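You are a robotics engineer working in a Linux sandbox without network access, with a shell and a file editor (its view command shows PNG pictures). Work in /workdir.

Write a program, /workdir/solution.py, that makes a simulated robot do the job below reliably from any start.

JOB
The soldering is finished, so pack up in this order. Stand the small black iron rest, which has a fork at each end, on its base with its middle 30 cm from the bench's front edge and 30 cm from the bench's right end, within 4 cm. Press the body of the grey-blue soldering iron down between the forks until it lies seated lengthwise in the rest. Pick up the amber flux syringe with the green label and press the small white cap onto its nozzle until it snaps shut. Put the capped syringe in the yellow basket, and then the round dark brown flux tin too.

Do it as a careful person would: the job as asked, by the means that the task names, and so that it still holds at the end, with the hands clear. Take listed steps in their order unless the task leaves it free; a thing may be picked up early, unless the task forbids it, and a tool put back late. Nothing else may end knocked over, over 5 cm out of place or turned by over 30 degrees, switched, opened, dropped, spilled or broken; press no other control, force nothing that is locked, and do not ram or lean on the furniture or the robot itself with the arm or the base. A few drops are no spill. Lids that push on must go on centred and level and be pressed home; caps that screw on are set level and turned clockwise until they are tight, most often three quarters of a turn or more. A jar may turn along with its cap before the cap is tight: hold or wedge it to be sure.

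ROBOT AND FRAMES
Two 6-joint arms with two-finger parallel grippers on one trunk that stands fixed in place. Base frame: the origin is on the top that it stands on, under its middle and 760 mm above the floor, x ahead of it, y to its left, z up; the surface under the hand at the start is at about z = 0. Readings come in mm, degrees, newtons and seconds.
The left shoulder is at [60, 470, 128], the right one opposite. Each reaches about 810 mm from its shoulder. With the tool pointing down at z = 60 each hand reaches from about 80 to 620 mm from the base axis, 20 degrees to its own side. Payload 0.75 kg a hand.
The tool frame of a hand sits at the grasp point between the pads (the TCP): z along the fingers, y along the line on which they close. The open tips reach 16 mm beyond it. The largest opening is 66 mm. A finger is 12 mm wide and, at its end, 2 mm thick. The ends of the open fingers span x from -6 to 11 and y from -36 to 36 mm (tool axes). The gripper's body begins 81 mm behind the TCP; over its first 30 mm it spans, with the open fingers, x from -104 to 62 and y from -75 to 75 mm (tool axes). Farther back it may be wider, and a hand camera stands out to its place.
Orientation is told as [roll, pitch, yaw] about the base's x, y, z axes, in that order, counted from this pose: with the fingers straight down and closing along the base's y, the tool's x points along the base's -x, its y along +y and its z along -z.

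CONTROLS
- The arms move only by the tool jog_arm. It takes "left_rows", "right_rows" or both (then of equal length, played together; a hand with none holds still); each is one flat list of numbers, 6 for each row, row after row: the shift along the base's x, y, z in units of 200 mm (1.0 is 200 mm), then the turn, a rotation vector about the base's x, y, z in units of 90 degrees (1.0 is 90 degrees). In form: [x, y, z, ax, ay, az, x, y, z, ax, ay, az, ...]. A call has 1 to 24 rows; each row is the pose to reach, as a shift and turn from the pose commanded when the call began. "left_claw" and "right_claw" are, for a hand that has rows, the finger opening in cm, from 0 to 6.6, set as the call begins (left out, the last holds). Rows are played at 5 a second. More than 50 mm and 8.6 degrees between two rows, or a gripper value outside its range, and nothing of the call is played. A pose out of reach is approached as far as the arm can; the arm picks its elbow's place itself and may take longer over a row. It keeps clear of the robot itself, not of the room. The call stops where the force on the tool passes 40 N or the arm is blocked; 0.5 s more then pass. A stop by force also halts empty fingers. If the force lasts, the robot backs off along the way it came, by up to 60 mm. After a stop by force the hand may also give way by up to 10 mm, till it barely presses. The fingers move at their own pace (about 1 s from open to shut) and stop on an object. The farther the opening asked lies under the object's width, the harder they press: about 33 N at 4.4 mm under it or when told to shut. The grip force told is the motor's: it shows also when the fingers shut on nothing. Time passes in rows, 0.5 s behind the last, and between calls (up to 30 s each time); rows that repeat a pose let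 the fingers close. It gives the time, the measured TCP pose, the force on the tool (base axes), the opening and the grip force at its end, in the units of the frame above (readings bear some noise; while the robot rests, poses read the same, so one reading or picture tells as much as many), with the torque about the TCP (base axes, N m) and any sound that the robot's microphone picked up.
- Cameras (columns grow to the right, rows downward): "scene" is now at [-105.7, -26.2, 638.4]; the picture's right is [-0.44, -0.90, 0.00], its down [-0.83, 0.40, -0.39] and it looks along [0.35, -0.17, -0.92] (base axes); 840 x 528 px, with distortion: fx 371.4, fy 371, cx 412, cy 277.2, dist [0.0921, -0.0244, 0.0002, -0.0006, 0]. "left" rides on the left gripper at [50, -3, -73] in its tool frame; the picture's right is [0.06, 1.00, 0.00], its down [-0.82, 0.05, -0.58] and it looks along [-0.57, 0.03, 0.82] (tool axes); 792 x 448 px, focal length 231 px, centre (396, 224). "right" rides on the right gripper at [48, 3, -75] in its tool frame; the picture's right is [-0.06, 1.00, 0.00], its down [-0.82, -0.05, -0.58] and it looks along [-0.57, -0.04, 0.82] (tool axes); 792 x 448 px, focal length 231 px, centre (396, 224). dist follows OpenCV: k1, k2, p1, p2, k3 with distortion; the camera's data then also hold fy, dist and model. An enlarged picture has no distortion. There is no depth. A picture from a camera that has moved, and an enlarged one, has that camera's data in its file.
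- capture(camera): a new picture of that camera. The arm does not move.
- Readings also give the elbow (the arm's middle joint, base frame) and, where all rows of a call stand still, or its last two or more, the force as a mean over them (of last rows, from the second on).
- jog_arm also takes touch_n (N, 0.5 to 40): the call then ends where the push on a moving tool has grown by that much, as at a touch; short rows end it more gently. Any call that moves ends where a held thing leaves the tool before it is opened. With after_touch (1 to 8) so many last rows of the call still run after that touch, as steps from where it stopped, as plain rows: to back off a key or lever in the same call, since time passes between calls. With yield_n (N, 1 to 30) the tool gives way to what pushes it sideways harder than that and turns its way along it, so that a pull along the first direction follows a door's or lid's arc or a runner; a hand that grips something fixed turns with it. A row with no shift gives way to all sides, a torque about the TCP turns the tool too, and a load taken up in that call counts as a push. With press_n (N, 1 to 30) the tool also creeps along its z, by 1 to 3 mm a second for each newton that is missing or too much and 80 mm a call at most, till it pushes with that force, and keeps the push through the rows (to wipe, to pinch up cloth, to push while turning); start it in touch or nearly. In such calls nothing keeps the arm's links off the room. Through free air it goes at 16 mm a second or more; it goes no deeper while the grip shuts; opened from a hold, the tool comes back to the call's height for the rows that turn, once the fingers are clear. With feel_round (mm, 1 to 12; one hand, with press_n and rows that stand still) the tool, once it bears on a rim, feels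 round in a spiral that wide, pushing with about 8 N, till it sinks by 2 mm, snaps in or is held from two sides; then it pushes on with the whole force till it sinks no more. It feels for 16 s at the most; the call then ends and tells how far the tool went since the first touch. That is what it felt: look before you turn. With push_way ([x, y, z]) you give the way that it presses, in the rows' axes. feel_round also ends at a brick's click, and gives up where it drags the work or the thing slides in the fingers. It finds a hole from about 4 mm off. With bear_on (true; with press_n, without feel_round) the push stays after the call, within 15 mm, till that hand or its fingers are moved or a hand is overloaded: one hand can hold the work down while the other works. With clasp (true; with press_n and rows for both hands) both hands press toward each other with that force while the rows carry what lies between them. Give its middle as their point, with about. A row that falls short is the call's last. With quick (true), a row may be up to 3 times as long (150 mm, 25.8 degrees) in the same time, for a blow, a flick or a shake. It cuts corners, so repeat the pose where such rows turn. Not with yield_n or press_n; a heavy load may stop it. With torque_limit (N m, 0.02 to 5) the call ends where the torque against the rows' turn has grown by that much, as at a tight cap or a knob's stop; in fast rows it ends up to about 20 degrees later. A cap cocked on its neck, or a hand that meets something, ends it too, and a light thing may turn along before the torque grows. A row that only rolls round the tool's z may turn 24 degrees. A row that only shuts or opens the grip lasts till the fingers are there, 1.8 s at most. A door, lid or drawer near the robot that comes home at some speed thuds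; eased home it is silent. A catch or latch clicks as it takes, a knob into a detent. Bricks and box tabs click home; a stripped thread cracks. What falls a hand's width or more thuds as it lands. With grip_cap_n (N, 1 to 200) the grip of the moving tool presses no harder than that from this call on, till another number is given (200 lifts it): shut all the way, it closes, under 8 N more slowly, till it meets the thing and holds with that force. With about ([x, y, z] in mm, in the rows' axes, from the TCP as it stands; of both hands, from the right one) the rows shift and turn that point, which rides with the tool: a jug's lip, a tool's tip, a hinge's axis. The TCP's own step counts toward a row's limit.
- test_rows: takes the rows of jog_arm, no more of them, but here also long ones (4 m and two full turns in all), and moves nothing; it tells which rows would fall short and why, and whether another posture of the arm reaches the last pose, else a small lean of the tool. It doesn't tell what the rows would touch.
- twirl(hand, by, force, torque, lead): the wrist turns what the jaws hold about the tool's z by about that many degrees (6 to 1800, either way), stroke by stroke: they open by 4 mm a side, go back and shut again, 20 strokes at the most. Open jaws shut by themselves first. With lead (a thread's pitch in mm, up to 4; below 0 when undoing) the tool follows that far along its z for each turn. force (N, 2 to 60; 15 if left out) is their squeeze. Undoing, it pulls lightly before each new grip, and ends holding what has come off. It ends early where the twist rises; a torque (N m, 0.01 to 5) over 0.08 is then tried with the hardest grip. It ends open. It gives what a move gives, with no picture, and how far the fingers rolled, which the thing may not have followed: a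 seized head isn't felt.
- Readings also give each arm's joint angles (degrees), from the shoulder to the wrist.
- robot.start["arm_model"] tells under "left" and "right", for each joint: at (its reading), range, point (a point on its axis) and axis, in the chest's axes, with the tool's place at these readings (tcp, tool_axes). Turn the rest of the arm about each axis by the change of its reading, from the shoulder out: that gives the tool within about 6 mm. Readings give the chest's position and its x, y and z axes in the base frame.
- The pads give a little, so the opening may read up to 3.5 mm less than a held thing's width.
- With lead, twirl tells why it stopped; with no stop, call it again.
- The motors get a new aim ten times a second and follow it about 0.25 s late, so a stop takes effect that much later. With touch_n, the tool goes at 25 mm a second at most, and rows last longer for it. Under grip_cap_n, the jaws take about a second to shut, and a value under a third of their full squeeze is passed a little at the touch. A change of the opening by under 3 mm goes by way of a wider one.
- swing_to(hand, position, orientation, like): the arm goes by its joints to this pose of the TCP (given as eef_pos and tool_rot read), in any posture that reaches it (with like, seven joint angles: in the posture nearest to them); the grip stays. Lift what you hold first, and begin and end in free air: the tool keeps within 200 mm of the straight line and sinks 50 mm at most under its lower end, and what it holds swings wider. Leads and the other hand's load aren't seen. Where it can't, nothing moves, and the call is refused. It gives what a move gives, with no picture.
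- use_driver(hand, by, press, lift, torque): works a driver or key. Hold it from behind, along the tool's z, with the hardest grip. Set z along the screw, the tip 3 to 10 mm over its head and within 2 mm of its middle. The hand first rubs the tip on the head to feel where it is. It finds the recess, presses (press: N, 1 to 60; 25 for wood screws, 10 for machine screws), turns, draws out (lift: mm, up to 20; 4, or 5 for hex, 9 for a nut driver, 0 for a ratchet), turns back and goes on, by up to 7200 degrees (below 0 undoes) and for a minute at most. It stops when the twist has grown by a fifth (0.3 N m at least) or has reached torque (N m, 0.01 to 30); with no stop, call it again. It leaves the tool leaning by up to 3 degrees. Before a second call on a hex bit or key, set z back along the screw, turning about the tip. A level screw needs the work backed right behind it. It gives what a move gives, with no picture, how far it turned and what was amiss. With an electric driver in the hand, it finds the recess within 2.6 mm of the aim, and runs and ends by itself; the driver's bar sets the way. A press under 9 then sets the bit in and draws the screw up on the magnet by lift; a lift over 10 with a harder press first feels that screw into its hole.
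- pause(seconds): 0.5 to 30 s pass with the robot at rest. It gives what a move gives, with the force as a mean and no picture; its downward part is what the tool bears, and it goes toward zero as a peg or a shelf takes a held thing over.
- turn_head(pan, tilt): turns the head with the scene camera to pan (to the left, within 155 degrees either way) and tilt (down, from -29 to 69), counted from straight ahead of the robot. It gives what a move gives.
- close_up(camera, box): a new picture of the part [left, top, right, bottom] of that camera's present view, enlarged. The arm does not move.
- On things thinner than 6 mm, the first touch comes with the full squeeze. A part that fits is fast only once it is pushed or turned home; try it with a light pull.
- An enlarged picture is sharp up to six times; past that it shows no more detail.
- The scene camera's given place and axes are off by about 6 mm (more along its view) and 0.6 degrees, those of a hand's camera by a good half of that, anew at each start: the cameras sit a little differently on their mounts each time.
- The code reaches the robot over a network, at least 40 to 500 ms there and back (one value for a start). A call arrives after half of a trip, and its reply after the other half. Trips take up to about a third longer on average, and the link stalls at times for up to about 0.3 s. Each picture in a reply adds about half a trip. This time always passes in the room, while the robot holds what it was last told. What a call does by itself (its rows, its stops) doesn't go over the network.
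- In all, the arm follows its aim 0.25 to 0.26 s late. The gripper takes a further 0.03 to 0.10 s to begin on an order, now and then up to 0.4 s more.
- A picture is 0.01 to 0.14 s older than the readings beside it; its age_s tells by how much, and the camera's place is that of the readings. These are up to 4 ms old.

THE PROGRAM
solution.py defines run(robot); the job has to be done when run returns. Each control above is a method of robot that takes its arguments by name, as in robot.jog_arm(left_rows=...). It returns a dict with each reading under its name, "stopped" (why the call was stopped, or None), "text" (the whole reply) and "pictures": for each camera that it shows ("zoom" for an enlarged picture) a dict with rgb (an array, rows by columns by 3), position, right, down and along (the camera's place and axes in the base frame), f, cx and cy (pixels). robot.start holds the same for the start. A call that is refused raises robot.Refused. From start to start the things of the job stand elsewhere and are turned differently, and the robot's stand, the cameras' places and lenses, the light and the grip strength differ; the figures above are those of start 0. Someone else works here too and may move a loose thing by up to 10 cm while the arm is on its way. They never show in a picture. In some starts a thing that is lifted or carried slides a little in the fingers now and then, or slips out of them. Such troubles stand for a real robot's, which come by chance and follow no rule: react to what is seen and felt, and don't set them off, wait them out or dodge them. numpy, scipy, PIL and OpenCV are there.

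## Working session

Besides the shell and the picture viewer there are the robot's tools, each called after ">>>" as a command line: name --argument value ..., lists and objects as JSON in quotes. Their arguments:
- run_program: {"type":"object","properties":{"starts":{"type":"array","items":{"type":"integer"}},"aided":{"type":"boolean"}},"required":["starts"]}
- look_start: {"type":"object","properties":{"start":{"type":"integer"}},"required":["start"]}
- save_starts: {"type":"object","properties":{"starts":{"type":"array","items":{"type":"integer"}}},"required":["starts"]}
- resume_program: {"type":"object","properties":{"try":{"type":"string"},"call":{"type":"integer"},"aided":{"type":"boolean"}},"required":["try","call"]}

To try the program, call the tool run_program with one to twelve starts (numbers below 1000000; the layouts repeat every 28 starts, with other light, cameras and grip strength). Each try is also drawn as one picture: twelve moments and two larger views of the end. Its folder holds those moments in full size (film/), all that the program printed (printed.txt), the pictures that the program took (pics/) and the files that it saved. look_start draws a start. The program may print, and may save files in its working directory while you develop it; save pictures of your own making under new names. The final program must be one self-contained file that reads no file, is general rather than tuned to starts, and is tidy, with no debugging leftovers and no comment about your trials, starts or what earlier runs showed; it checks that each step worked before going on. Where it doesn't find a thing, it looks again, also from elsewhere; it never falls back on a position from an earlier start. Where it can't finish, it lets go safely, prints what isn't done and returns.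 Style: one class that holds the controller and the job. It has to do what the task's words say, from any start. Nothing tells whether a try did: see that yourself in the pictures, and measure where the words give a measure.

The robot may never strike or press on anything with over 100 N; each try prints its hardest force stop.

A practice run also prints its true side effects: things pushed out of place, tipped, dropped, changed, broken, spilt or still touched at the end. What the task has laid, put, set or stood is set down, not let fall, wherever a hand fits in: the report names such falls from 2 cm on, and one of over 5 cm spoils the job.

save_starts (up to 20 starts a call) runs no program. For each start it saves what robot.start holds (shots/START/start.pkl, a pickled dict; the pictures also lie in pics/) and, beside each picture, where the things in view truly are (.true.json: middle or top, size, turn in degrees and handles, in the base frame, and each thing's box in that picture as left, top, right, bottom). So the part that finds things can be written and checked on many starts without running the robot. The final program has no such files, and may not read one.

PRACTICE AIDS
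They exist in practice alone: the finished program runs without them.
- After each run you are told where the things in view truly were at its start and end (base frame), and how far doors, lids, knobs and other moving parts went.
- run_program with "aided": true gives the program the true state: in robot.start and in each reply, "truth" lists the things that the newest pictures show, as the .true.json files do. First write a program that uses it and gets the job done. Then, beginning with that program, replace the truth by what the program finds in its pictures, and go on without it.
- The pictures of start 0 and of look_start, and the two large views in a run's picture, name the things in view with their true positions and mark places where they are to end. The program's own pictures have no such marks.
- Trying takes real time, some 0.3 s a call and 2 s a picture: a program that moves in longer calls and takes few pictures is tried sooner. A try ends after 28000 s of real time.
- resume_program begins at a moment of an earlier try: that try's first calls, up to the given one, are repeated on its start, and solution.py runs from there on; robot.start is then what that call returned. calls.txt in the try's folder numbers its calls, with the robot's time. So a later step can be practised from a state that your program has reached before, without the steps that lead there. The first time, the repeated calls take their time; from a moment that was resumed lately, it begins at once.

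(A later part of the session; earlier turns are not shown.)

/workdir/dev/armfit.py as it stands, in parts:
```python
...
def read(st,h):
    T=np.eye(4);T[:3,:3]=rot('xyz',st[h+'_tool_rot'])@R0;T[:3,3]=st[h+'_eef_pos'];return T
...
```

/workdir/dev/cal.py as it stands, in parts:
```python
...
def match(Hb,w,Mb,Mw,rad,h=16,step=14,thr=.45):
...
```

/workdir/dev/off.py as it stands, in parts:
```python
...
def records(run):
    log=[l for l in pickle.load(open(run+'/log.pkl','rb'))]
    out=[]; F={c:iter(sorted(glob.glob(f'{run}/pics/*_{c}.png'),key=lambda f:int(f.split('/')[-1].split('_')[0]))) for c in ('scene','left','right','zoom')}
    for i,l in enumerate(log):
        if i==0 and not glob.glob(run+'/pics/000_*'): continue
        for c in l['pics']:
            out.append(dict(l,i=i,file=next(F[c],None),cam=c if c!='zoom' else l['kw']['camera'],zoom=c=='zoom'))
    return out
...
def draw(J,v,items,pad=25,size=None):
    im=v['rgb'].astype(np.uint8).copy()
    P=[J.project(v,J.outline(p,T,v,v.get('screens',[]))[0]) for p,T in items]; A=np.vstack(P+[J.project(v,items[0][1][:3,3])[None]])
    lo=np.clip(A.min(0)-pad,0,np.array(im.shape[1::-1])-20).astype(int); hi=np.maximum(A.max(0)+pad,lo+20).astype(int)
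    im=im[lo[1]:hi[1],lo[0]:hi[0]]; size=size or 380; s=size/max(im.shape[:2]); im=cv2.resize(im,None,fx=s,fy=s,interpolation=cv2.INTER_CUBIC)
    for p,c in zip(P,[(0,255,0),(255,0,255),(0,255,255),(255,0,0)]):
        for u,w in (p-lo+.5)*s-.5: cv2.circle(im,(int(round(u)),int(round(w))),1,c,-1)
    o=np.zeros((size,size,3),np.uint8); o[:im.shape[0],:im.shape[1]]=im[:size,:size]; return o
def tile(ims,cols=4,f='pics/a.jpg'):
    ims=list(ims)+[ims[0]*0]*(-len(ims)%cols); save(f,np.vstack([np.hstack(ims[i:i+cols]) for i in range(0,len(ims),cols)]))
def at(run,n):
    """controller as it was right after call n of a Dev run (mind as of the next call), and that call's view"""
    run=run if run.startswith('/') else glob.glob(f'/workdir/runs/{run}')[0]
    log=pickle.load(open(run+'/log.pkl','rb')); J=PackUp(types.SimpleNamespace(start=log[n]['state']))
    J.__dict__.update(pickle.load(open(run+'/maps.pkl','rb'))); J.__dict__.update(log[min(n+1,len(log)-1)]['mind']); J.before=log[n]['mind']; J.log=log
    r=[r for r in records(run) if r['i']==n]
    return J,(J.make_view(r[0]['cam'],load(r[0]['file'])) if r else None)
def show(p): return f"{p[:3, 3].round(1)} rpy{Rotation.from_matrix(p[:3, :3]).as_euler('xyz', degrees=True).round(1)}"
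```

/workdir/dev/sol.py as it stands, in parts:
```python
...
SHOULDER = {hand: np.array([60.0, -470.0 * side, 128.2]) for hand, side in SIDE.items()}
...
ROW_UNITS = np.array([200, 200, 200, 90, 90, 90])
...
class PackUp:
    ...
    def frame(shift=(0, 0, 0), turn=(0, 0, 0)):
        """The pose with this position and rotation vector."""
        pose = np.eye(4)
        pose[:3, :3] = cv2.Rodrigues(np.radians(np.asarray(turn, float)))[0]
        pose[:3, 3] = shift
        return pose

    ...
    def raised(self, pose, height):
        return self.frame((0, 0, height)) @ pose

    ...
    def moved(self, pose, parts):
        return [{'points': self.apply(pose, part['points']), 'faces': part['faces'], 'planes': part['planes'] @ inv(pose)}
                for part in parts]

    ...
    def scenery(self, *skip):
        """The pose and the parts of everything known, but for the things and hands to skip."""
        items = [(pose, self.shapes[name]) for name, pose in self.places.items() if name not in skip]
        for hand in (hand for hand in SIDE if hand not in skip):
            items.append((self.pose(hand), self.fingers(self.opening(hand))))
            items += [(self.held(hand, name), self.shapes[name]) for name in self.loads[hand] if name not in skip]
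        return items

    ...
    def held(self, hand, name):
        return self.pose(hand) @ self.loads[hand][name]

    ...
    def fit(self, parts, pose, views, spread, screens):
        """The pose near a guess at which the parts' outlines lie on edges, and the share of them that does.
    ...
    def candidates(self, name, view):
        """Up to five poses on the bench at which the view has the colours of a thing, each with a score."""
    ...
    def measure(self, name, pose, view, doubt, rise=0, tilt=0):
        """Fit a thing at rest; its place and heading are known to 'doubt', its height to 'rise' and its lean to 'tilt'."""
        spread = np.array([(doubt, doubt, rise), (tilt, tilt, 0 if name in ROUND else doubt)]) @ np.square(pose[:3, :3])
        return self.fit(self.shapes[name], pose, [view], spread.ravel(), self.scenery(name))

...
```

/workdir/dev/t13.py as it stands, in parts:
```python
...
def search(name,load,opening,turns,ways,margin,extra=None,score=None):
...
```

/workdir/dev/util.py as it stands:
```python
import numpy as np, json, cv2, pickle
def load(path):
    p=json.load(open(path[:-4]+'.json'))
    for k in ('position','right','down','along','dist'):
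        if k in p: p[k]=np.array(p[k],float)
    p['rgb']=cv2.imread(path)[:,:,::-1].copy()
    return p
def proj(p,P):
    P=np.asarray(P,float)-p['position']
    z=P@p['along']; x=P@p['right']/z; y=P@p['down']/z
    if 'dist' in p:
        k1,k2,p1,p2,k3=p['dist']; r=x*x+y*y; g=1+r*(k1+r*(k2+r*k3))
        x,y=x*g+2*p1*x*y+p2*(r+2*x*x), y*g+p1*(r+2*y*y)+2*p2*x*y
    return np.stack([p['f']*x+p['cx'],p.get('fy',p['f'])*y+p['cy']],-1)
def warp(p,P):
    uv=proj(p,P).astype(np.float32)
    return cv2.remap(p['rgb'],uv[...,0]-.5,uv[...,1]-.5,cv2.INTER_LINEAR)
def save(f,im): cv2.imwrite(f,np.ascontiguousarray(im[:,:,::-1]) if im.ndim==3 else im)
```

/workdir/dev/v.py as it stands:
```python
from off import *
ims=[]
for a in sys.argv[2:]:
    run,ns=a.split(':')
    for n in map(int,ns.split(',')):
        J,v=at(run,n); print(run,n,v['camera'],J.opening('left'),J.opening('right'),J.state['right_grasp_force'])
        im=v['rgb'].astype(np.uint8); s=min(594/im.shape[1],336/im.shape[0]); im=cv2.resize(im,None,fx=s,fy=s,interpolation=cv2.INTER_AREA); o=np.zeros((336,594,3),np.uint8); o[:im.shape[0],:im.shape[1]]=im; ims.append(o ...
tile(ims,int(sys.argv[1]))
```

```bash
cd /workdir && cat > dev/t81.py <<'EOF'
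from off import *
J,_=at('031_start107',150)
for n in range(149,161):
    l=J.log[n]; s=l['state']
    print(n,l['name'],{k:(v if 'rows' not in k else np.round(np.array(v[-6:])*ROW_UNITS,1)) for k,v in l['kw'].items()},s['time'])
    print('    L',s['left_eef_pos'],s['left_width'],s['left_grasp_force'],s['left_wrist_force'],' R',s['right_eef_pos'],s['right_width'],s['right_grasp_force'],s['right_wrist_force'])
print(J.log[155]['state']['text'])
EOF
python dev/t81.py; python dev/v.py 2 031_start107:145,147,149,150
```

```text
149 capture {'camera': 'left'} 298.9
    L [65.1, -185.7, 76.0] 15.6 32.8 [-0.6, -0.1, 1.0]  R [49.3, -176.3, 121.0] 12.1 32.7 [0.0, 1.1, 6.8]
150 close_up {'camera': 'left', 'box': [305, 77, 486, 259]} 298.9
    L [65.1, -185.7, 76.0] 15.6 32.8 [-0.6, -0.1, 1.0]  R [49.3, -176.3, 121.0] 12.1 32.7 [0.0, 1.1, 6.8]
151 jog_arm {'right_rows': array([-0.8, -0.2, -9.9, -0.6,  0.6, -0.2])} 303.1
    L [65.1, -185.6, 76.0] 15.6 32.9 [-0.2, -1.2, 0.5]  R [49.4, -176.5, 111.2] 12.1 32.6 [-0.3, 1.4, 7.7]
152 jog_arm {'right_rows': array([ 0.3,  0.2, -4.7,  0.4, -0.4,  0.1])} 305.2
    L [65.2, -185.5, 75.8] 15.6 32.9 [0.6, 0.3, -0.3]  R [49.7, -176.3, 107.8] 12.1 32.9 [0.1, 3.6, 17.8]
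153 jog_arm {'right_rows': array([0, 0, 0, 0, 0, 0]), 'press_n': 14, 'feel_round': 4} 322.1
    L [65.1, -185.3, 75.6] 15.6 32.9 [0.3, -3.0, 0.3]  R [50.1, -175.0, 104.3] 11.3 33.4 [2.8, -2.3, 19.3]
154 jog_arm {'right_rows': array([-0.3,  7. , 10.3,  2.2,  0.1, -0. ])} 323.8
    L [64.7, -185.0, 75.4] 15.6 33.3 [0.7, -0.3, 1.3]  R [50.0, -174.6, 104.4] 11.3 33.1 [4.5, -6.6, 9.9]
155 jog_arm {'right_rows': array([0., 0., 0., 0., 0., 0.]), 'right_claw': 3.3} 329.9
    L [62.9, -184.0, 74.8] 17.6 33.0 [-0.3, 1.4, 0.4]  R [48.2, -174.0, 103.7] 16.8 0.1 [2.9, -7.6, 3.6]
156 jog_arm {'right_rows': array([-1.9,  1. , 50.9,  1.1,  0.5,  0.1])} 332.6
    L [61.3, -187.7, 103.3] 17.6 32.9 [-2.4, 13.8, 13.0]  R [47.0, -176.7, 131.8] 16.8 0.1 [1.2, -2.6, -25.5]
157 jog_arm {'right_rows': array([-0.8, -1.6, 50.6,  0.1,  0.1,  0.3])} 334.5
    L [61.0, -190.1, 132.6] 8.2 33.5 [-1.1, 5.2, 0.8]  R [45.9, -178.2, 160.7] 7.4 0.0 [-0.2, 2.7, 7.0]
158 jog_arm {'left_rows': array([0., 0., 0., 0., 0., 0.]), 'left_claw': 2.5} 336.4
    L [62.3, -190.4, 132.4] 25.4 0.1 [0.4, 0.4, -0.3]  R [45.2, -176.5, 160.1] 17.2 0.0 [-0.5, 2.4, 1.8]
159 jog_arm {'left_rows': array([  6.1,   1.5, -34.4,   3.6,  -0.1,   0.1])} 339.1
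    L [64.5, -187.6, 100.2] 25.4 0.0 [-5.7, 18.8, 1.1]  R [45.3, -176.9, 159.7] 17.2 0.2 [0.0, 1.6, 1.5]
160 jog_arm {'right_rows': array([ -2.3, -51.9,   0.5,   0.1,   0.3,   0. ])} 342.1
    L [64.9, -187.9, 100.3] 25.4 0.0 [-4.9, 15.0, 1.8]  R [43.9, -227.9, 157.4] 17.2 0.1 [-0.2, 14.9, 3.4]
time: 329.9
left_eef_pos: [62.9, -184.0, 74.8]
left_tool_rot: [1.6, 58.3, 46.0]
left_wrist_force: [-0.3, 1.4, 0.4]
left_mean force: [0.4, 1.29, 0.62]
left_torque: [-0.17, 0.02, -0.07]
left_width: 17.6
left_grasp_force: 33.0
left_joint angles: [76.9, 49.4, 0.0, 59.7, 64.2, 54.1, 89.3]
left_elbow: [120.9, 210.0, 278.0]
right_eef_pos: [48.2, -174.0, 103.7]
right_tool_rot: [3.8, -2.5, 41.5]
right_wrist_force: [2.9, -7.6, 3.6]
right_mean force: [2.45, -7.35, 4.13]
right_torque: [-0.35, -0.13, 0.04]
right_width: 16.8
right_grasp_force: 0.1
right_joint angles: [91.9, -9.3, 0.0, 125.2, 0.6, 59.6, 49.9]
right_elbow: [59.9, -460.0, 434.0]
right joints allow a turn about the tool's z of: [120.0, -220.0]
chest position: [-0.0, 0.1, 128.1]
chest axes: [[1.0, 0.0, 0.0], [0.0, 1.0, 0.0], [0.0, 0.0, 1.0]]
head pan, tilt: [-0.1, 68.7]
031_start107 145 right 15.6 12.1 33.2
031_start107 147 right 15.6 12.1 32.7
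031_start107 149 left 15.6 12.1 32.7
031_start107 150 left 15.6 12.1 32.7
```

View /workdir/pics/a.jpg

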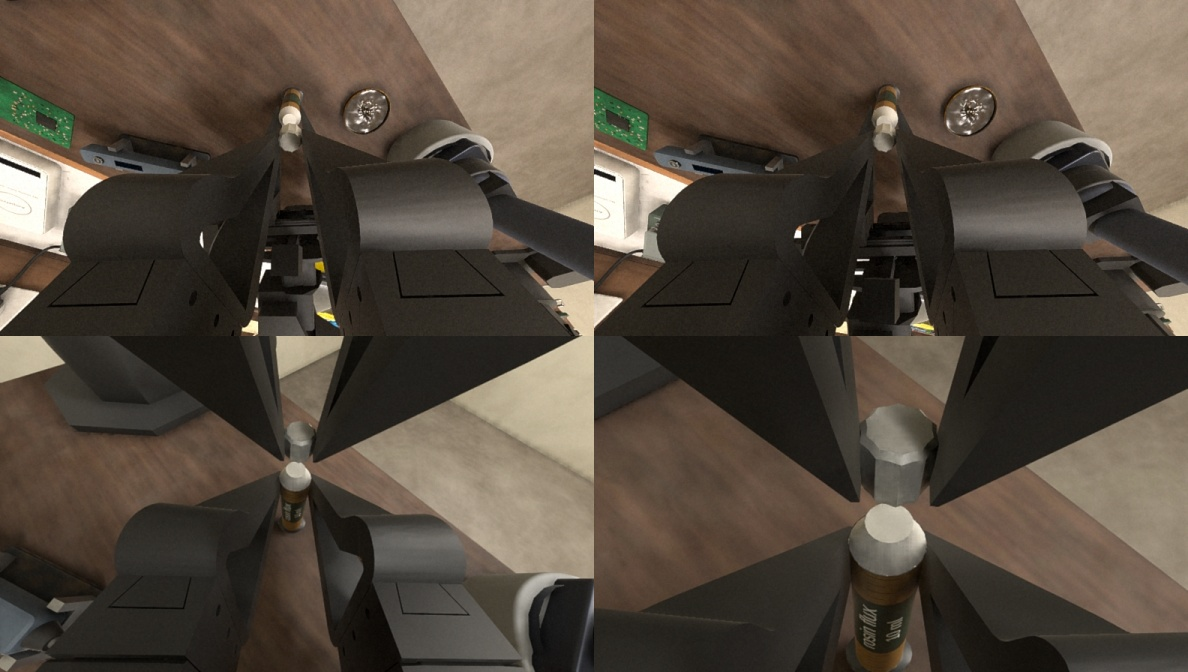

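```bash
cd /workdir && for r in runs/029_* runs/031_* runs/025_*; do echo -n "$r "; grep -B6 -A3 "heard: snap" $r/dev.txt | grep -E "nozzle|first touch|claw right 33|snap" | sed -E 's/.*nozzle (syringe|cap).* at (\[[^]]*\]) moved \[ *([^ ]+) +([^ ]+) +([^ ]+).*/\1 \2 dz \5/; s/.*first touch: (\[[^]]*\])(.*snap)?.*/touch \1\2/; s/.*claw right 33 -> ([0-9.]+).* ([0-9.]+) *\]/open \1 z \2/; s/.*TEXT ..heard: snap.*/EARLY/; s/ +/ /g' | tr '\n' ' '; echo; done | sed "s/', 'heard://" | cut -c6-200
```

```text
029_start84 syringe [ 90. -144. 43.] dz 1.1 cap [ 90. -146. 101.] dz 1.6 touch [-0.1, 0.1, -1.1] snap open 33.5 z 88.3 
029_start85 syringe [ 63. -169. 43.] dz 0.1 cap [ 64. -169. 102.] dz -0.1 touch [0.0, 0.5, -0.8] snap open 33.4 z 88.4 
029_start86 syringe [ 63. -195. 45.] dz 2. cap [ 62. -198. 103.] dz 1.8 touch [-0.2, -0.7, -1.0] snap open 33.4 z 88.3 
029_start87 syringe [ 92. -145. 46.] dz 2.6 cap [ 92. -148. 103.] dz 1.5 touch [0.1, -0.1, -2.0] snap open 33.4 z 89.5 
029_start88 syringe [ 66. -145. 43.] dz -1.4 cap [ 64. -147. 104.] dz -0.3 touch [0.1, 0.3, -0.8] snap open 33.4 z 90.9 
029_start89 cap [-110. -172. 104.] dz 2.2 touch [0.2, 0.2, -2.4] snap open 33.3 z 87.7 
029_start90 cap [ 90. -145. 100.] dz -0.6 touch [0.0, 0.5, -0.9] snap open 32.7 z 88.4 
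029_start91 syringe [ 89. -145. 44.] dz -0.1 cap [ 90. -147. 105.] dz 2. touch [0.2, 0.0, -1.0] snap open 33.3 z 89.8 
029_start92 syringe [ 41. -220. 46.] dz 1.9 cap [ 38. -223. 105.] dz 1.5 touch [0.0, 0.7, -3.0] snap open 33.3 z 88. 
029_start93 syringe [ 96. -145. 46.] dz 5.5 cap [ 90. -147. 102.] dz 1. touch [-0.1, 0.7, -2.5] snap open 33.4 z 88.4 
029_start94 syringe [ 89. -146. 46.] dz 0.5 cap [ 88. -147. 104.] dz 2. touch [1.5, 0.5, -3.6] snap open 33.2 z 89.2 
029_start95 syringe [ 40. -146. 45.] dz 1.7 cap [ 39. -147. 104.] dz 1.8 touch [0.0, 0.1, -1.5] snap open 32.8 z 89.6 
031_start100 syringe [ 43. -221. 46.] dz 1.3 cap [ 44. -222. 104.] dz 1.8 touch [0.1, -0.2, -2.3] snap open 33.0 z 89.3 
031_start101 syringe [ -58. -217. 43.] dz 1.7 cap [ -60. -220. 101.] dz 0.7 touch [-0.9, -0.1, -0.9] snap open 33.3 z 88.3 
031_start102 
031_start103 cap [ 118. -196. 104.] dz -0.1 touch [0.3, 0.1, -2.4] snap open 33.4 z 89.5 
031_start104 syringe [ 18. -218. 43.] dz 1.1 cap [ 17. -219. 101.] dz 0.4 touch [0.2, 0.4, -2.1] snap open 32.6 z 89.3 
031_start105 syringe [ 65. -96. 46.] dz 0.1 cap [ 63. -97. 105.] dz 0.3 touch [0.5, 0.4, -1.7] snap open 33.0 z 90. 
031_start106 cap [ 91. -173. 102.] dz 1.6 touch [0.2, -0.4, -1.1] snap open 33.5 z 88.5 
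031_start107 syringe [ 63. -192. 44.] dz -0.3 cap [ 62. -193. 107.] dz 3.2 EARLY touch [0.6, 1.1, -3.7] open 16.8 z 83.4 
031_start96 syringe [ 70. -148. 49.] dz 3.4 cap [ 69. -150. 105.] dz 0.8 touch [0.2, 0.1, -2.8] snap open 33.3 z 93.2 
031_start97 syringe [ 66. -169. 44.] dz 1.3 cap [ 63. -171. 103.] dz 1. touch [0.2, 0.3, -1.0] snap open 33.3 z 87.5 
031_start98 syringe [ 61. -194. 45.] dz -0.4 cap [ 63. -196. 105.] dz 1.1 touch [1.6, 0.4, -3.4] snap open 33.3 z 88.6 
031_start99 syringe [ 67. -194. 43.] dz 1.4 cap [ 65. -196. 102.] dz 1.3 EARLY touch [1.7, 1.3, -2.0] open 33.3 z 87.1 
025_start60 cap [ 266. -120. 101.] dz -0.6 touch [0.5, 1.2, -2.9] snap open 33.4 z 87. 
025_start64 cap [ 36. -222. 98.] dz -1.4 touch [0.1, 0.4, -1.3] snap open 33.5 z 89. 
025_start71 cap [ 58. -195. 101.] dz 0.5 touch [0.0, 0.3, -2.5] snap open 32.5 z 87.1 
025_start73 cap [ -62. -221. 98.] dz -1. EARLY touch [-4.1, 2.1, -5.1] open 31.0 z 79.7 
025_start75 cap [ 113. -148. 104.] dz -0. touch [0.6, 1.2, -5.6] snap open 33.5 z 87.6 
025_start76 cap [ 16. -195. 101.] dz 1.9 touch [7.1, 2.7, 0.0] snap open 33.3 z 87.7 
025_start77 cap [ 87. -146. 105.] dz 2. touch [-0.2, -2.1, -1.4] snap open 32.5 z 89.5 
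025_start78 cap [ 86. -149. 98.] dz -0.2 touch [0.1, 0.5, -1.3] snap open 33.5 z 88.1 
025_start79 cap [ 89. -221. 98.] dz -2.4 touch [0.0, -0.2, -1.3] snap open 32.5 z 90.4 
025_start80 cap [ 63. -197. 97.] dz -1. touch [0.0, -0.2, -1.0] snap open 33.5 z 87.1 
025_start81 cap [ 84. -147. 94.] dz -1.5 touch [-0.1, 0.4, -1.0] snap open 33.4 z 88.5 
025_start83 cap [ 89. -145. 102.] dz 1.3 EARLY touch [-0.4, 0.4, -0.2] open 33.3 z 86.1 
```

```bash
cd /workdir && python - <<'EOF'
import sys; sys.path.insert(0,'dev')
from off import *
R=records('/workdir/runs/031_start102'); print([(r['i'],r['cam'][0]+'z'*r['zoom']) for r in R if 55<r['i']<101])
EOF
python dev/v.py 2 031_start102:62,71,73,90
```

```text
[(56, 'r'), (62, 'r'), (67, 's'), (68, 'sz'), (69, 's'), (70, 'sz'), (71, 's'), (73, 's'), (75, 's'), (77, 's'), (78, 'sz'), (79, 's'), (80, 'sz'), (81, 's'), (82, 'sz'), (83, 's'), (84, 'sz'), (85, 's'), (86, 'sz'), (87, 's'), (88, 'sz'), (90, 'r'), (93, 'r'), (96, 'l'), (99, 'l')]
031_start102 62 right 66.0 33.6 0.0
031_start102 71 scene 66.0 33.6 0.1
031_start102 73 scene 66.0 33.6 0.2
031_start102 90 right 66.0 33.6 0.0
```

View /workdir/pics/a.jpg

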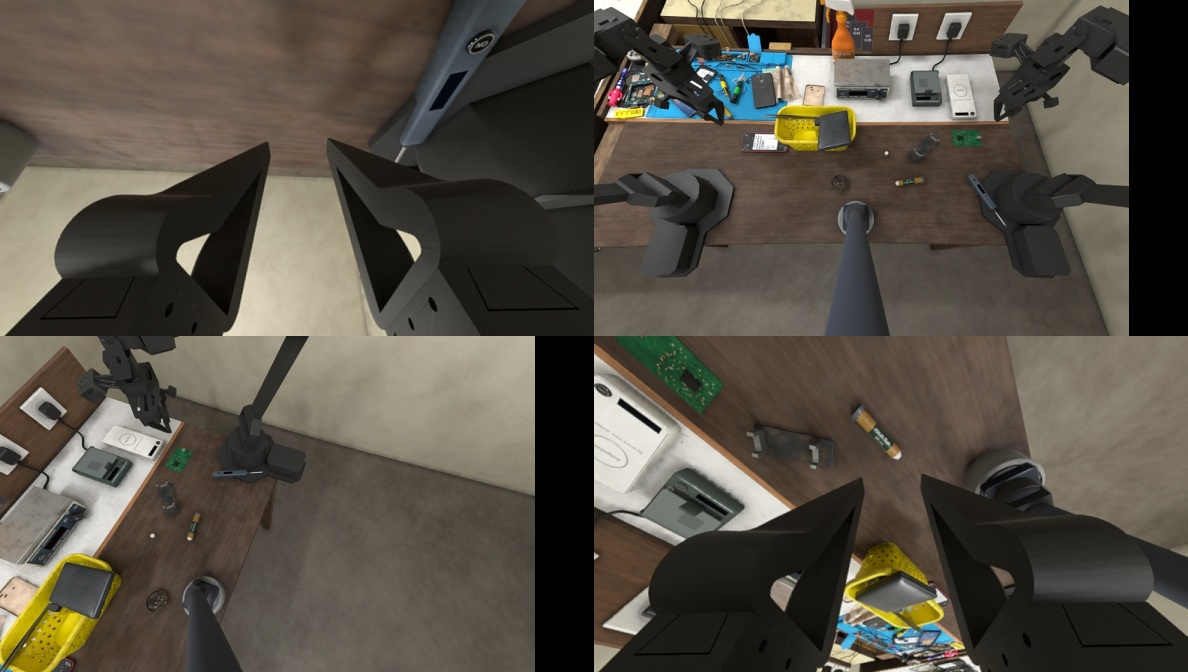

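```bash
cd /workdir && cat > dev/t82.py <<'EOF'
from off import *
J,v=at('031_start102',71); _,v2=at('031_start102',73); _,h=at('031_start102',62)
c=J.candidates('iron',v); print([(show(p),s) for p,s in c])
p=c[0][0]
best=None
for flip in (0,180):
  for dz in (0,6,12,18):
    for pitch in (0,8,-8):
        g=J.raised(p,dz)@J.frame(turn=(0,0,flip))@J.frame(turn=(0,pitch,0))
        r=J.fit(J.shapes['iron'],g,[v,v2,h],(4,4,4,8,4,4),J.scenery(*J.places)[:0])
        if best is None or r[1]>best[1]: best=r
print(show(best[0]),best[1])
tile([draw(J,x,[(J.shapes['iron'],best[0])],pad=50,size=500) for x in (v,v2,h)],3)
EOF
python dev/t82.py
```

```text
[('[  90.  -376.     8.5] rpy[ 0.  0. 30.]', np.float32(0.7585604))]
[  92.4 -375.     8.6] rpy[   0.3    0.2 -155.5] 0.736674427986145
```

View /workdir/pics/a.jpg

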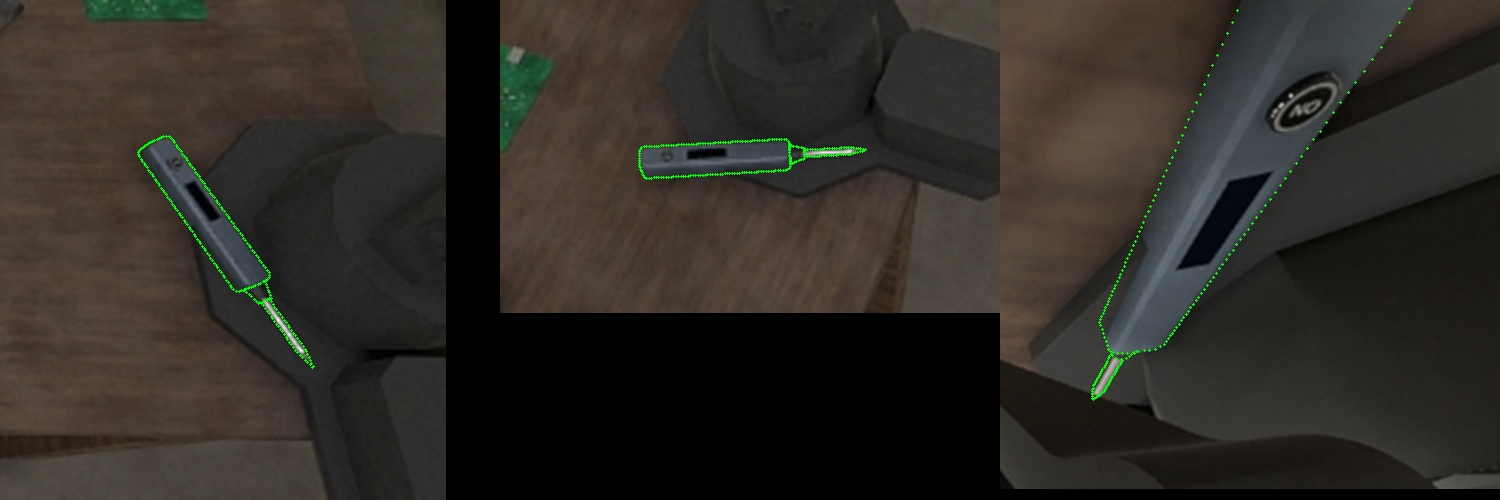

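```bash
cd /workdir && cat > dev/t83.py <<'EOF'
from off import *
ims=[]
for n in (70,74,84,163):
    J,v=at('031_start96',n)
    items=[(J.shapes['rest'],J.places.get('rest',J.before['places'].get('rest')))] if n!=163 else []
    ir=J.places['iron'] if 'iron' in J.places else J.held('right','iron')
    im=v['rgb'].astype(np.uint8)
    if n!=163:
        im=im[20:320,220:600]
    ims.append(cv2.resize(im,(640,505),interpolation=cv2.INTER_CUBIC))
tile(ims,2)
EOF
python dev/t83.py; for r in runs/029_* runs/031_*; do echo -n "$r "; grep -A6 -E "slide right \[.* -1[2345]\.?[0-9]? *\] left" $r/dev.txt | grep -B1 -A2 -E "claw right 33" | grep -B3 "place iron" | sed -E 's/ +/ /g; s/.*slide right \[ ?0. 0. 45.*//; s/.*slide right.*left (\[[^]]*\]) F (.*)/\1 \2/; s/.*claw right 33.* ([0-9.]+) *\]/z \1/; s/.*place iron q (.*) at .* ([0-9]+)\.\] moved(.*)/q \1 z \2 \3/' | tr '\n' ' '; echo; done | cut -c6-230
```

```text
029_start84 [ 0.5 0.5 0.4 0.1 -0.3 0.6] [1.9, 0.6, 6.2]  z 18.8  q (0.75,) z 23  [ 1.8 -1.6 0.4 -0.1 -0.2 0.2] 
029_start85 [-0.2 0.3 0.1 0.1 0. 0.1] [1.3, 1.0, 5.2]  z 19.  q (0.78,) z 25  [ 0.1 0.1 0.8 0.1 -0. -0.1] 
029_start86 [-0.4 -0.2 -1.2 -0.3 0.2 -0. ] [-1.0, 3.1, 6.0]  z 14.  q (0.89,) z 8  [-0.5 0.3 -0.3 0.1 0.1 -0.6] -- [-0.7 -0. -0.8 -0. 0.4 -0.2] [0.7, 0.1, 9.2]  z 19.5  q (0.88,) z 26  [-0.2 -0.2 -0.3 0.1 0.1 -0.1] 
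029_start87 [ 0.7 1. -0.4 0.1 0. -0.2] [1.7, 1.1, 9.4]  z 18.4  q (0.84,) z 25  [ 1.1 -1.2 -0.1 -0.1 -0.1 -0. ] 
029_start88 [ 0.2 0.1 -0.7 -0. 0.1 -0.1] [1.6, 2.5, 5.7]  z 19.1  q (0.75,) z 25  [-0.1 1. 0.7 0.1 0. 0.1] 
029_start89 [-0.6 0.1 -0.8 -0. 0.3 -0.6] [-1.4, 2.5, 5.8]  z 12.8  [170 t312] fit place iron90 q (0.6,) at [ -59. -320. 8.] moved [ 0.9 0.8 -0.8 0.1 0.1 1.2] -- [-0.7 -1.7 -4.8 -0.3 0.1 -0.4] [-2.4, -0.3, 23.0]  z 2.5  [204 t
029_start90 [-0.5 0.7 0.4 0.4 -0. -0.3] [0.4, -0.7, 5.9]  z 23.1  q (0.84,) z 25  [ 0.2 0.9 0.2 0.1 -0. 0.1] 
029_start91 [-0.1 0.6 0.1 -0.1 0.2 0.3] [0.1, -0.9, 7.7]  z 20.  q (0.83,) z 25  [-0.6 -0.1 -0.2 0. 0. -0.5] 
029_start92 [ 0. 1. -0.1 0.2 -0. 0.1] [-1.0, 1.8, 6.1]  z 7.  q (0.92,) z 8  [ 0.3 0.1 1.2 -0.1 -0. 0.1] -- [-0.4 1. 0.5 0.2 0.2 -0.1] [0.4, 0.3, 5.4]  z 19.9  q (0.82,) z 24  [-1. -0.7 1. 0.1 0.1 -0.1] 
029_start93 [ 0.2 -0.3 -1.3 -0.2 -0.1 0.1] [0.4, 0.0, 9.4]  z 19.9  q (0.82,) z 25  [ 0.1 -0.3 0. -0.1 -0.1 -0. ] 
029_start94 [ 0.7 -0.3 0. -0.1 -0.2 0.3] [-0.2, 0.6, 5.4]  z 21.3  q (0.74,) z 23  [-0.7 -2.1 0.4 -0.1 0. 0.3] 
029_start95 [-0.2 0.2 -1.5 -0.2 0.1 0.1] [2.8, 3.7, 9.1]  z 20.2  q (0.81,) z 24  [0.1 0.4 0.5 0. 0. 0.1] 
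031_start100 [-0.2 0.4 -0. -0. -0.1 0.3] [2.0, 1.6, 7.3]  z 19.9  q (0.79,) z 25  [-0.4 0.2 -0.7 0. 0. 0.3] 
031_start101 [-1.1 -0.1 -0.8 -0.2 -0.2 -0.2] [-0.8, 1.4, 7.3]  z 20.2  q (0.88,) z 25  [ 0.2 0.2 0.1 -0.1 -0. 0.1] 
031_start102 
031_start103 [-0.4 0. -1. -0. 0.1 0.1] [3.1, 0.3, 5.9]  z 6.7  q (0.83,) z 7  [-0.6 0. -1.5 -0. -0.1 -1. ] -- [-0.2 0. -0.2 -0.1 -0.1 0.2] [-0.1, 1.7, 5.8]  z 19.5  q (0.82,) z 23  [-1.5 -2.2 0.3 -0.1 0. -0.3] 
031_start104 [ 0.3 -0.2 0.4 -0.2 0.1 -0.1] [-1.3, 0.7, 4.9]  z 7.9  q (0.81,) z 8  [-0.7 -0.6 -0.8 0.2 0.3 -0.7] -- [ 1.4 -0.4 -1.6 -0.2 -0. 0. ] [-0.3, -0.7, 8.5]  z 19.4  q (0.75,) z 25  [0.9 0. 0.4 0. 0. 0.5] 
031_start105 [ 0.3 0.3 -0.1 -0.3 0.1 -0.2] [0.5, 2.2, 5.9]  z 19.7  q (0.82,) z 24  [-1.2 -2.5 0.5 -0.1 0.1 0.2] 
031_start106 [ 0. -0. 0.5 -0.1 0. -0.3] [0.2, 1.4, 5.7]  z 18.7  q (0.86,) z 25  [-2.5 -1.1 1.2 0. -0.1 0.1] 
031_start107 [-0.1 0.4 -0.8 -0.1 -0.2 0.3] [-0.5, 1.2, 7.9]  z 7.6  q (0.85,) z 6  [-2.2 1.4 -1. -0. 0.1 -0.4] -- [ 0.1 -0.1 -1.2 -0.2 0.1 0. ] [1.0, 1.9, 8.6]  z 21.  q (0.82,) z 26  [-0.4 1.2 0.4 0. 0. 0. ] 
031_start96 [-1.8 -2.2 -4.6 -0.6 0.6 0.3] [-1.2, -0.8, 14.5]  z 24.3  q (0.58,) z 27  [ 0.5 -3. -2. -0.1 0. 0.7] 
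031_start97 [ 1.7 1.3 1. 0.3 -0.3 0.1] [0.9, 1.6, 5.2]  z 18.4  q (0.83,) z 25  [ 0.1 -0.1 1. 0. 0.1 -0.1] 
031_start98 [ 1.1 0.3 0.3 -0.4 -0.4 -0.3] [-0.1, 4.6, 4.6]  z 10.6  q (0.81,) z 7  [ 0.2 -1. -1.2 -0. -0.1 1. ] -- [ 0.2 -0.2 -0.1 -0.2 0.1 0.1] [2.4, 2.9, 7.7]  z 21.8  q (0.84,) z 25  [-0.2 -0.2 -0.8 0. 0.1 0.2] 
031_start99 [-0.4 0.2 -2.2 -0. 0.2 0. ] [1.0, 1.1, 15.1]  z 18.9  q (0.78,) z 25  [-0.1 0.1 -0.6 0. 0. -0. ] 
```

View /workdir/pics/a.jpg

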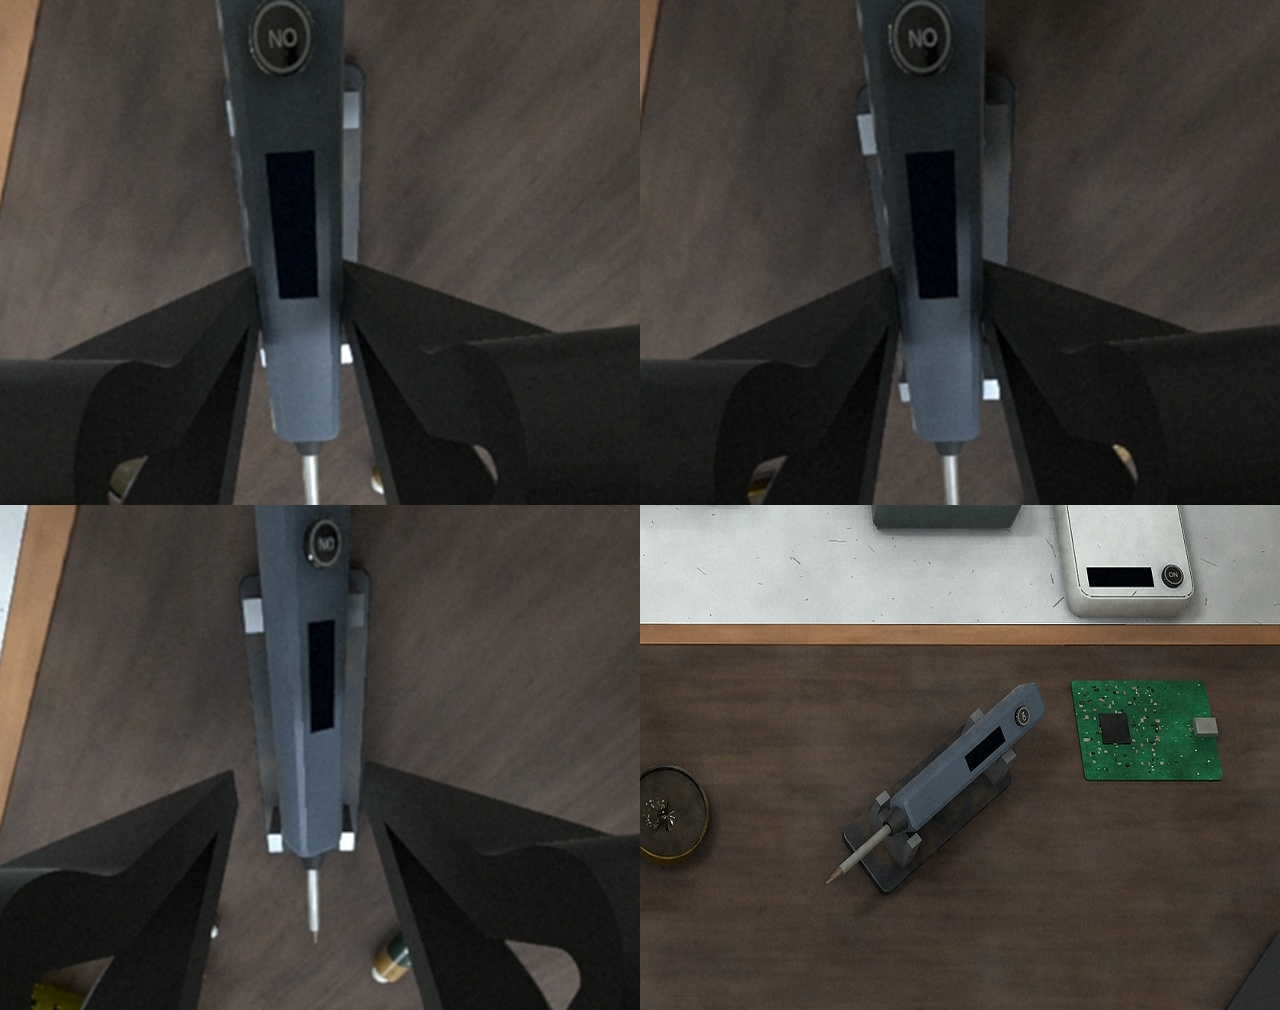

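```bash
cd /workdir && cat > dev/t84.py <<'EOF'
from off import *
import re
J,_=at('031_start96',78)
for n in range(77,84):
    s=J.log[n]['state']; print(n,s['right_eef_pos'],s['right_tool_rot'],s['right_width'],s['right_wrist_force'])
for run in sorted(glob.glob('/workdir/runs/02[359]_*')+glob.glob('/workdir/runs/031_*')):
    L=open(run+'/dev.txt').read().split('\n')
    for i,l in enumerate(L):
        if 'claw right 33' in l and i>3 and 'slide' in L[i-1] and any('place rest' in x for x in L[i-7:i]) and any('load iron' in x for x in L[i-8:i]):
            out=[]
            j=i-1
            while 'travel' not in L[j]: j-=1
            yaw=float(re.search(r'rpy\[(.*?)\]',L[j]).group(1).split()[2]); p=np.array(re.search(r'right \[(.*?)\]',L[j]).group(1).split(),float)
            rad=(p-SHOULDER['right'])[:2]; az=np.degrees(np.arctan2(rad[1],rad[0])); rad/=norm(rad)
            for x in L[j:i]:
                if 'slide' in x:
                    e=np.array(re.search(r'left \[(.*?)\]',x).group(1).split(),float); out.append((e[:2]@rad,e[:2]@(-rad[1],rad[0]),e[2]))
            out=np.array(out)
            print(run[-12:],'off radial',round(abs((yaw-az+90)%180-90)),len(out),'last r,t,z',out[-1].round(1),'max',abs(out).max(0).round(1))
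EOF
python dev/t84.py
```

```text
77 [235.3, -221.5, 51.8] [-2.5, -2.0, 127.5] 19.0 [-7.2, -8.0, 0.3]
78 [235.4, -222.3, 50.7] [-2.8, -1.9, 127.8] 19.0 [7.7, 10.4, -3.8]
79 [236.7, -221.1, 42.6] [-3.5, -2.0, 127.3] 19.3 [-1.2, -0.8, 14.5]
80 [236.6, -221.1, 41.8] [-3.5, -2.2, 127.4] 19.0 [-1.4, -0.6, 23.7]
81 [236.7, -221.1, 42.1] [-3.5, -2.2, 127.4] 19.0 [-0.4, 2.1, 7.3]
82 [236.9, -221.0, 42.0] [-3.6, -2.2, 127.5] 33.0 [1.3, 1.7, 4.7]
83 [234.8, -220.6, 83.4] [-3.1, -2.4, 128.0] 33.0 [0.5, 1.5, -8.9]
/023_start31 off radial 87 9 last r,t,z [-0.4 -0.5 -0.6] max [2.1 2.1 1.3]
/023_start34 off radial 12 8 last r,t,z [ 0.8 -0.1  1. ] max [2.2 1.1 1.4]
/023_start35 off radial 12 5 last r,t,z [ 0.1 -0.4  0.2] max [0.5 1.1 0.4]
/023_start37 off radial 53 5 last r,t,z [ 1.5 -1.6 -0.7] max [1.5 1.6 0.9]
/023_start38 off radial 16 6 last r,t,z [ 0.2  0.  -0.1] max [3.  1.2 1.6]
/023_start39 off radial 29 3 last r,t,z [-1.6 -0.4 -2.4] max [1.6 0.4 2.4]
/023_start41 off radial 42 7 last r,t,z [-0.2 -0.6  0.1] max [2.3 1.2 1.7]
/023_start42 off radial 28 7 last r,t,z [ 0.9 -1.7 -0.9] max [1.5 1.7 1.4]
/023_start44 off radial 27 9 last r,t,z [ 0.2  0.5 -0.7] max [1.5 2.2 1.6]
/023_start46 off radial 33 6 last r,t,z [-0.3  0.6 -1.1] max [2.2 2.1 1.3]
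s/023_start5 off radial 57 4 last r,t,z [1.1 0.4 0. ] max [1.1 0.4 1.7]
/025_start60 off radial 66 9 last r,t,z [ 0.2  0.1 -3.4] max [2.7 1.6 3.4]
/025_start64 off radial 29 7 last r,t,z [0.3 0.8 0.5] max [3.5 0.8 2.3]
/025_start71 off radial 52 8 last r,t,z [-0.4 -0.2 -1.5] max [1.6 1.1 1.5]
/025_start73 off radial 62 3 last r,t,z [-0.   0.1 -0.7] max [0.6 0.3 0.7]
/025_start76 off radial 65 6 last r,t,z [ 0.5  0.5 -1.5] max [1.4 0.9 1.5]
/025_start77 off radial 9 5 last r,t,z [ 0.7 -0.7  0.3] max [1.1 0.7 1.1]
/025_start78 off radial 33 5 last r,t,z [-0.4  0.2 -0.4] max [1.1 1.4 0.7]
/025_start79 off radial 69 6 last r,t,z [ 0.8  0.9 -1.1] max [2.9 1.1 2.5]
/025_start80 off radial 70 5 last r,t,z [-0.4 -0.  -0.9] max [0.9 1.3 0.9]
/025_start81 off radial 23 3 last r,t,z [ 0.5  0.3 -0.7] max [0.5 0.9 0.7]
/025_start83 off radial 50 6 last r,t,z [ 0.7  1.5 -1.2] max [2.4 1.5 1.9]
/029_start84 off radial 85 3 last r,t,z [ 0.7 -0.1  0.4] max [0.7 0.4 0.4]
/029_start85 off radial 15 8 last r,t,z [0.1 0.3 0.1] max [2.5 1.4 1.1]
/029_start86 off radial 78 6 last r,t,z [-0.5  0.5 -0.8] max [1.5 1.6 0.8]
/029_start87 off radial 76 6 last r,t,z [ 1.2 -0.  -0.4] max [1.3 1.5 0.9]
/029_start88 off radial 65 7 last r,t,z [ 0.2 -0.1 -0.7] max [2.3 1.3 0.9]
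/029_start89 off radial 79 6 last r,t,z [-0.   0.3 -0.4] max [1.3 1.2 1.3]
/029_start90 off radial 12 5 last r,t,z [0.3 0.8 0.4] max [1.3 0.9 1.5]
/029_start91 off radial 24 5 last r,t,z [0.4 0.4 0.1] max [2.1 1.  1.1]
/029_start92 off radial 30 5 last r,t,z [0.5 1.  0.5] max [0.8 1.3 1.2]
/029_start93 off radial 55 4 last r,t,z [-0.1 -0.3 -1.3] max [1.5 0.6 1.7]
/029_start94 off radial 15 5 last r,t,z [ 0.2 -0.7  0. ] max [0.9 2.8 1. ]
/029_start95 off radial 30 6 last r,t,z [ 0.1  0.2 -1.5] max [1.2 1.2 1.5]
031_start100 off radial 26 9 last r,t,z [ 0.2  0.4 -0. ] max [1.1 2.  0.9]
031_start101 off radial 62 8 last r,t,z [-0.6  0.9 -0.8] max [2.  0.9 0.8]
031_start103 off radial 12 5 last r,t,z [-0.1  0.2 -0.2] max [1.1 1.5 0.2]
031_start104 off radial 64 4 last r,t,z [ 0.5 -1.4 -1.6] max [0.8 1.4 1.6]
031_start105 off radial 9 3 last r,t,z [ 0.4 -0.1 -0.1] max [0.6 0.5 0.3]
031_start106 off radial 34 4 last r,t,z [0.  0.  0.5] max [2.8 0.5 0.5]
031_start107 off radial 68 6 last r,t,z [-0.  -0.1 -1.2] max [1.9 2.2 1.2]
/031_start96 off radial 74 8 last r,t,z [-2.8  0.1 -4.6] max [3.4 1.  4.6]
/031_start97 off radial 35 3 last r,t,z [ 2.  -0.7  1. ] max [2.  0.7 1. ]
/031_start98 off radial 31 9 last r,t,z [-0.  -0.3 -0.1] max [2.9 1.8 1.8]
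/031_start99 off radial 52 5 last r,t,z [-0.1  0.4 -2.2] max [1.2 1.6 2.2]
```

```bash
cd /workdir && cat > dev/t85.py <<'EOF'
from off import *
import re
for run in sorted(glob.glob('/workdir/runs/02[59]_*')+glob.glob('/workdir/runs/031_*')):
    L=open(run+'/dev.txt').read().split('\n')
    for i,l in enumerate(L):
        if 'claw right 33' in l and i>3 and 'slide' in L[i-1] and any('place rest' in x for x in L[i-7:i]) and any('load iron' in x for x in L[i-8:i]):
            n=int(re.match(r'\[(\d+)',l).group(1))
            J,v=at(run,n+2)
            pose=J.before['places']['iron']
            J.shapes['iron']=J.moved(J.frame(turn=(J.rolls['iron'],0,0)),J.shapes['iron'])
            r=[J.measure('iron',J.raised(pose,abs(roll)/10)@J.frame(turn=(roll,0,0)),v,3,1,0.3) for roll in (0,27,-27)]
            hs=[]
            for k in (n-3,n-1):
                J.__dict__.update(J.log[k]['mind']); J.state=J.log[k]['state']
                hs.append(J.held('right','iron')[2,3]-J.places['rest'][2,3]-26.5)
            print(run[-12:],np.array([q for _,q in r]),np.array(hs),J.rolls['iron'])
EOF
python dev/t85.py
```

```text
/025_start60 [0.81 0.49 0.49] [2.49 1.07] 0
/025_start64 [0.77 0.53 0.53] [-1.56 -2.18] 0
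/025_start71 [0.7  0.49 0.47] [ 0.44 -5.34] 0
/025_start73 [0.84 0.49 0.52] [-0.25 -0.65] 0
/025_start76 [0.85 0.49 0.51] [0.54 0.52] 0
/025_start77 [0.79 0.53 0.5 ] [-1.51 -2.25] 0
/025_start78 [0.85 0.65 0.62] [-0.71 -3.29] 0
/025_start79 [0.85 0.51 0.52] [0.27 0.2 ] 0
/025_start80 [0.82 0.54 0.55] [-0.11 -2.01] 0
/025_start81 [0.83 0.53 0.53] [-0.21 -3.15] 0
/025_start83 [0.75 0.57 0.59] [0.23 0.08] 0
/029_start84 [0.75 0.5  0.51] [-1.51 -3.63] 0
/029_start85 [0.78 0.55 0.51] [-0.95 -3.73] 0
/029_start86 [0.88 0.52 0.55] [-0.1  -0.29] 0
/029_start87 [0.85 0.61 0.64] [-0.64 -0.99] 0
/029_start88 [0.75 0.48 0.51] [-0.29 -3.06] 0
/029_start89 [0.73 0.6  0.53] [-0.59 -1.6 ] 90
/029_start90 [0.83 0.56 0.52] [-1.41 -2.33] 0
/029_start91 [0.83 0.51 0.5 ] [-1.03 -1.98] 0
/029_start92 [0.81 0.51 0.52] [-1.63 -3.67] 0
/029_start93 [0.82 0.58 0.57] [ 0.28 -1.22] 0
/029_start94 [0.74 0.51 0.55] [-1.13 -4.11] 0
/029_start95 [0.81 0.54 0.47] [ 0.61 -0.25] 0
031_start100 [0.79 0.48 0.5 ] [-0.98 -1.2 ] 0
031_start101 [0.89 0.53 0.53] [-0.27 -1.44] 0
031_start103 [0.82 0.58 0.56] [-1.03 -2.98] 0
031_start104 [0.74 0.49 0.48] [ 0.66 -0.02] 0
031_start105 [0.82 0.63 0.61] [-0.96 -3.5 ] 0
031_start106 [0.86 0.64 0.63] [-1.61 -3.  ] 0
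031_start107 [0.82 0.55 0.62] [ 0.16 -0.23] 0
/031_start96 [0.57 0.75 0.79] [3.34 2.78] 0
/031_start97 [0.83 0.54 0.53] [-1.91 -3.01] 0
/031_start98 [0.84 0.62 0.61] [-0.69 -0.94] 0
/031_start99 [0.78 0.5  0.49] [1.23 1.36] 0
```

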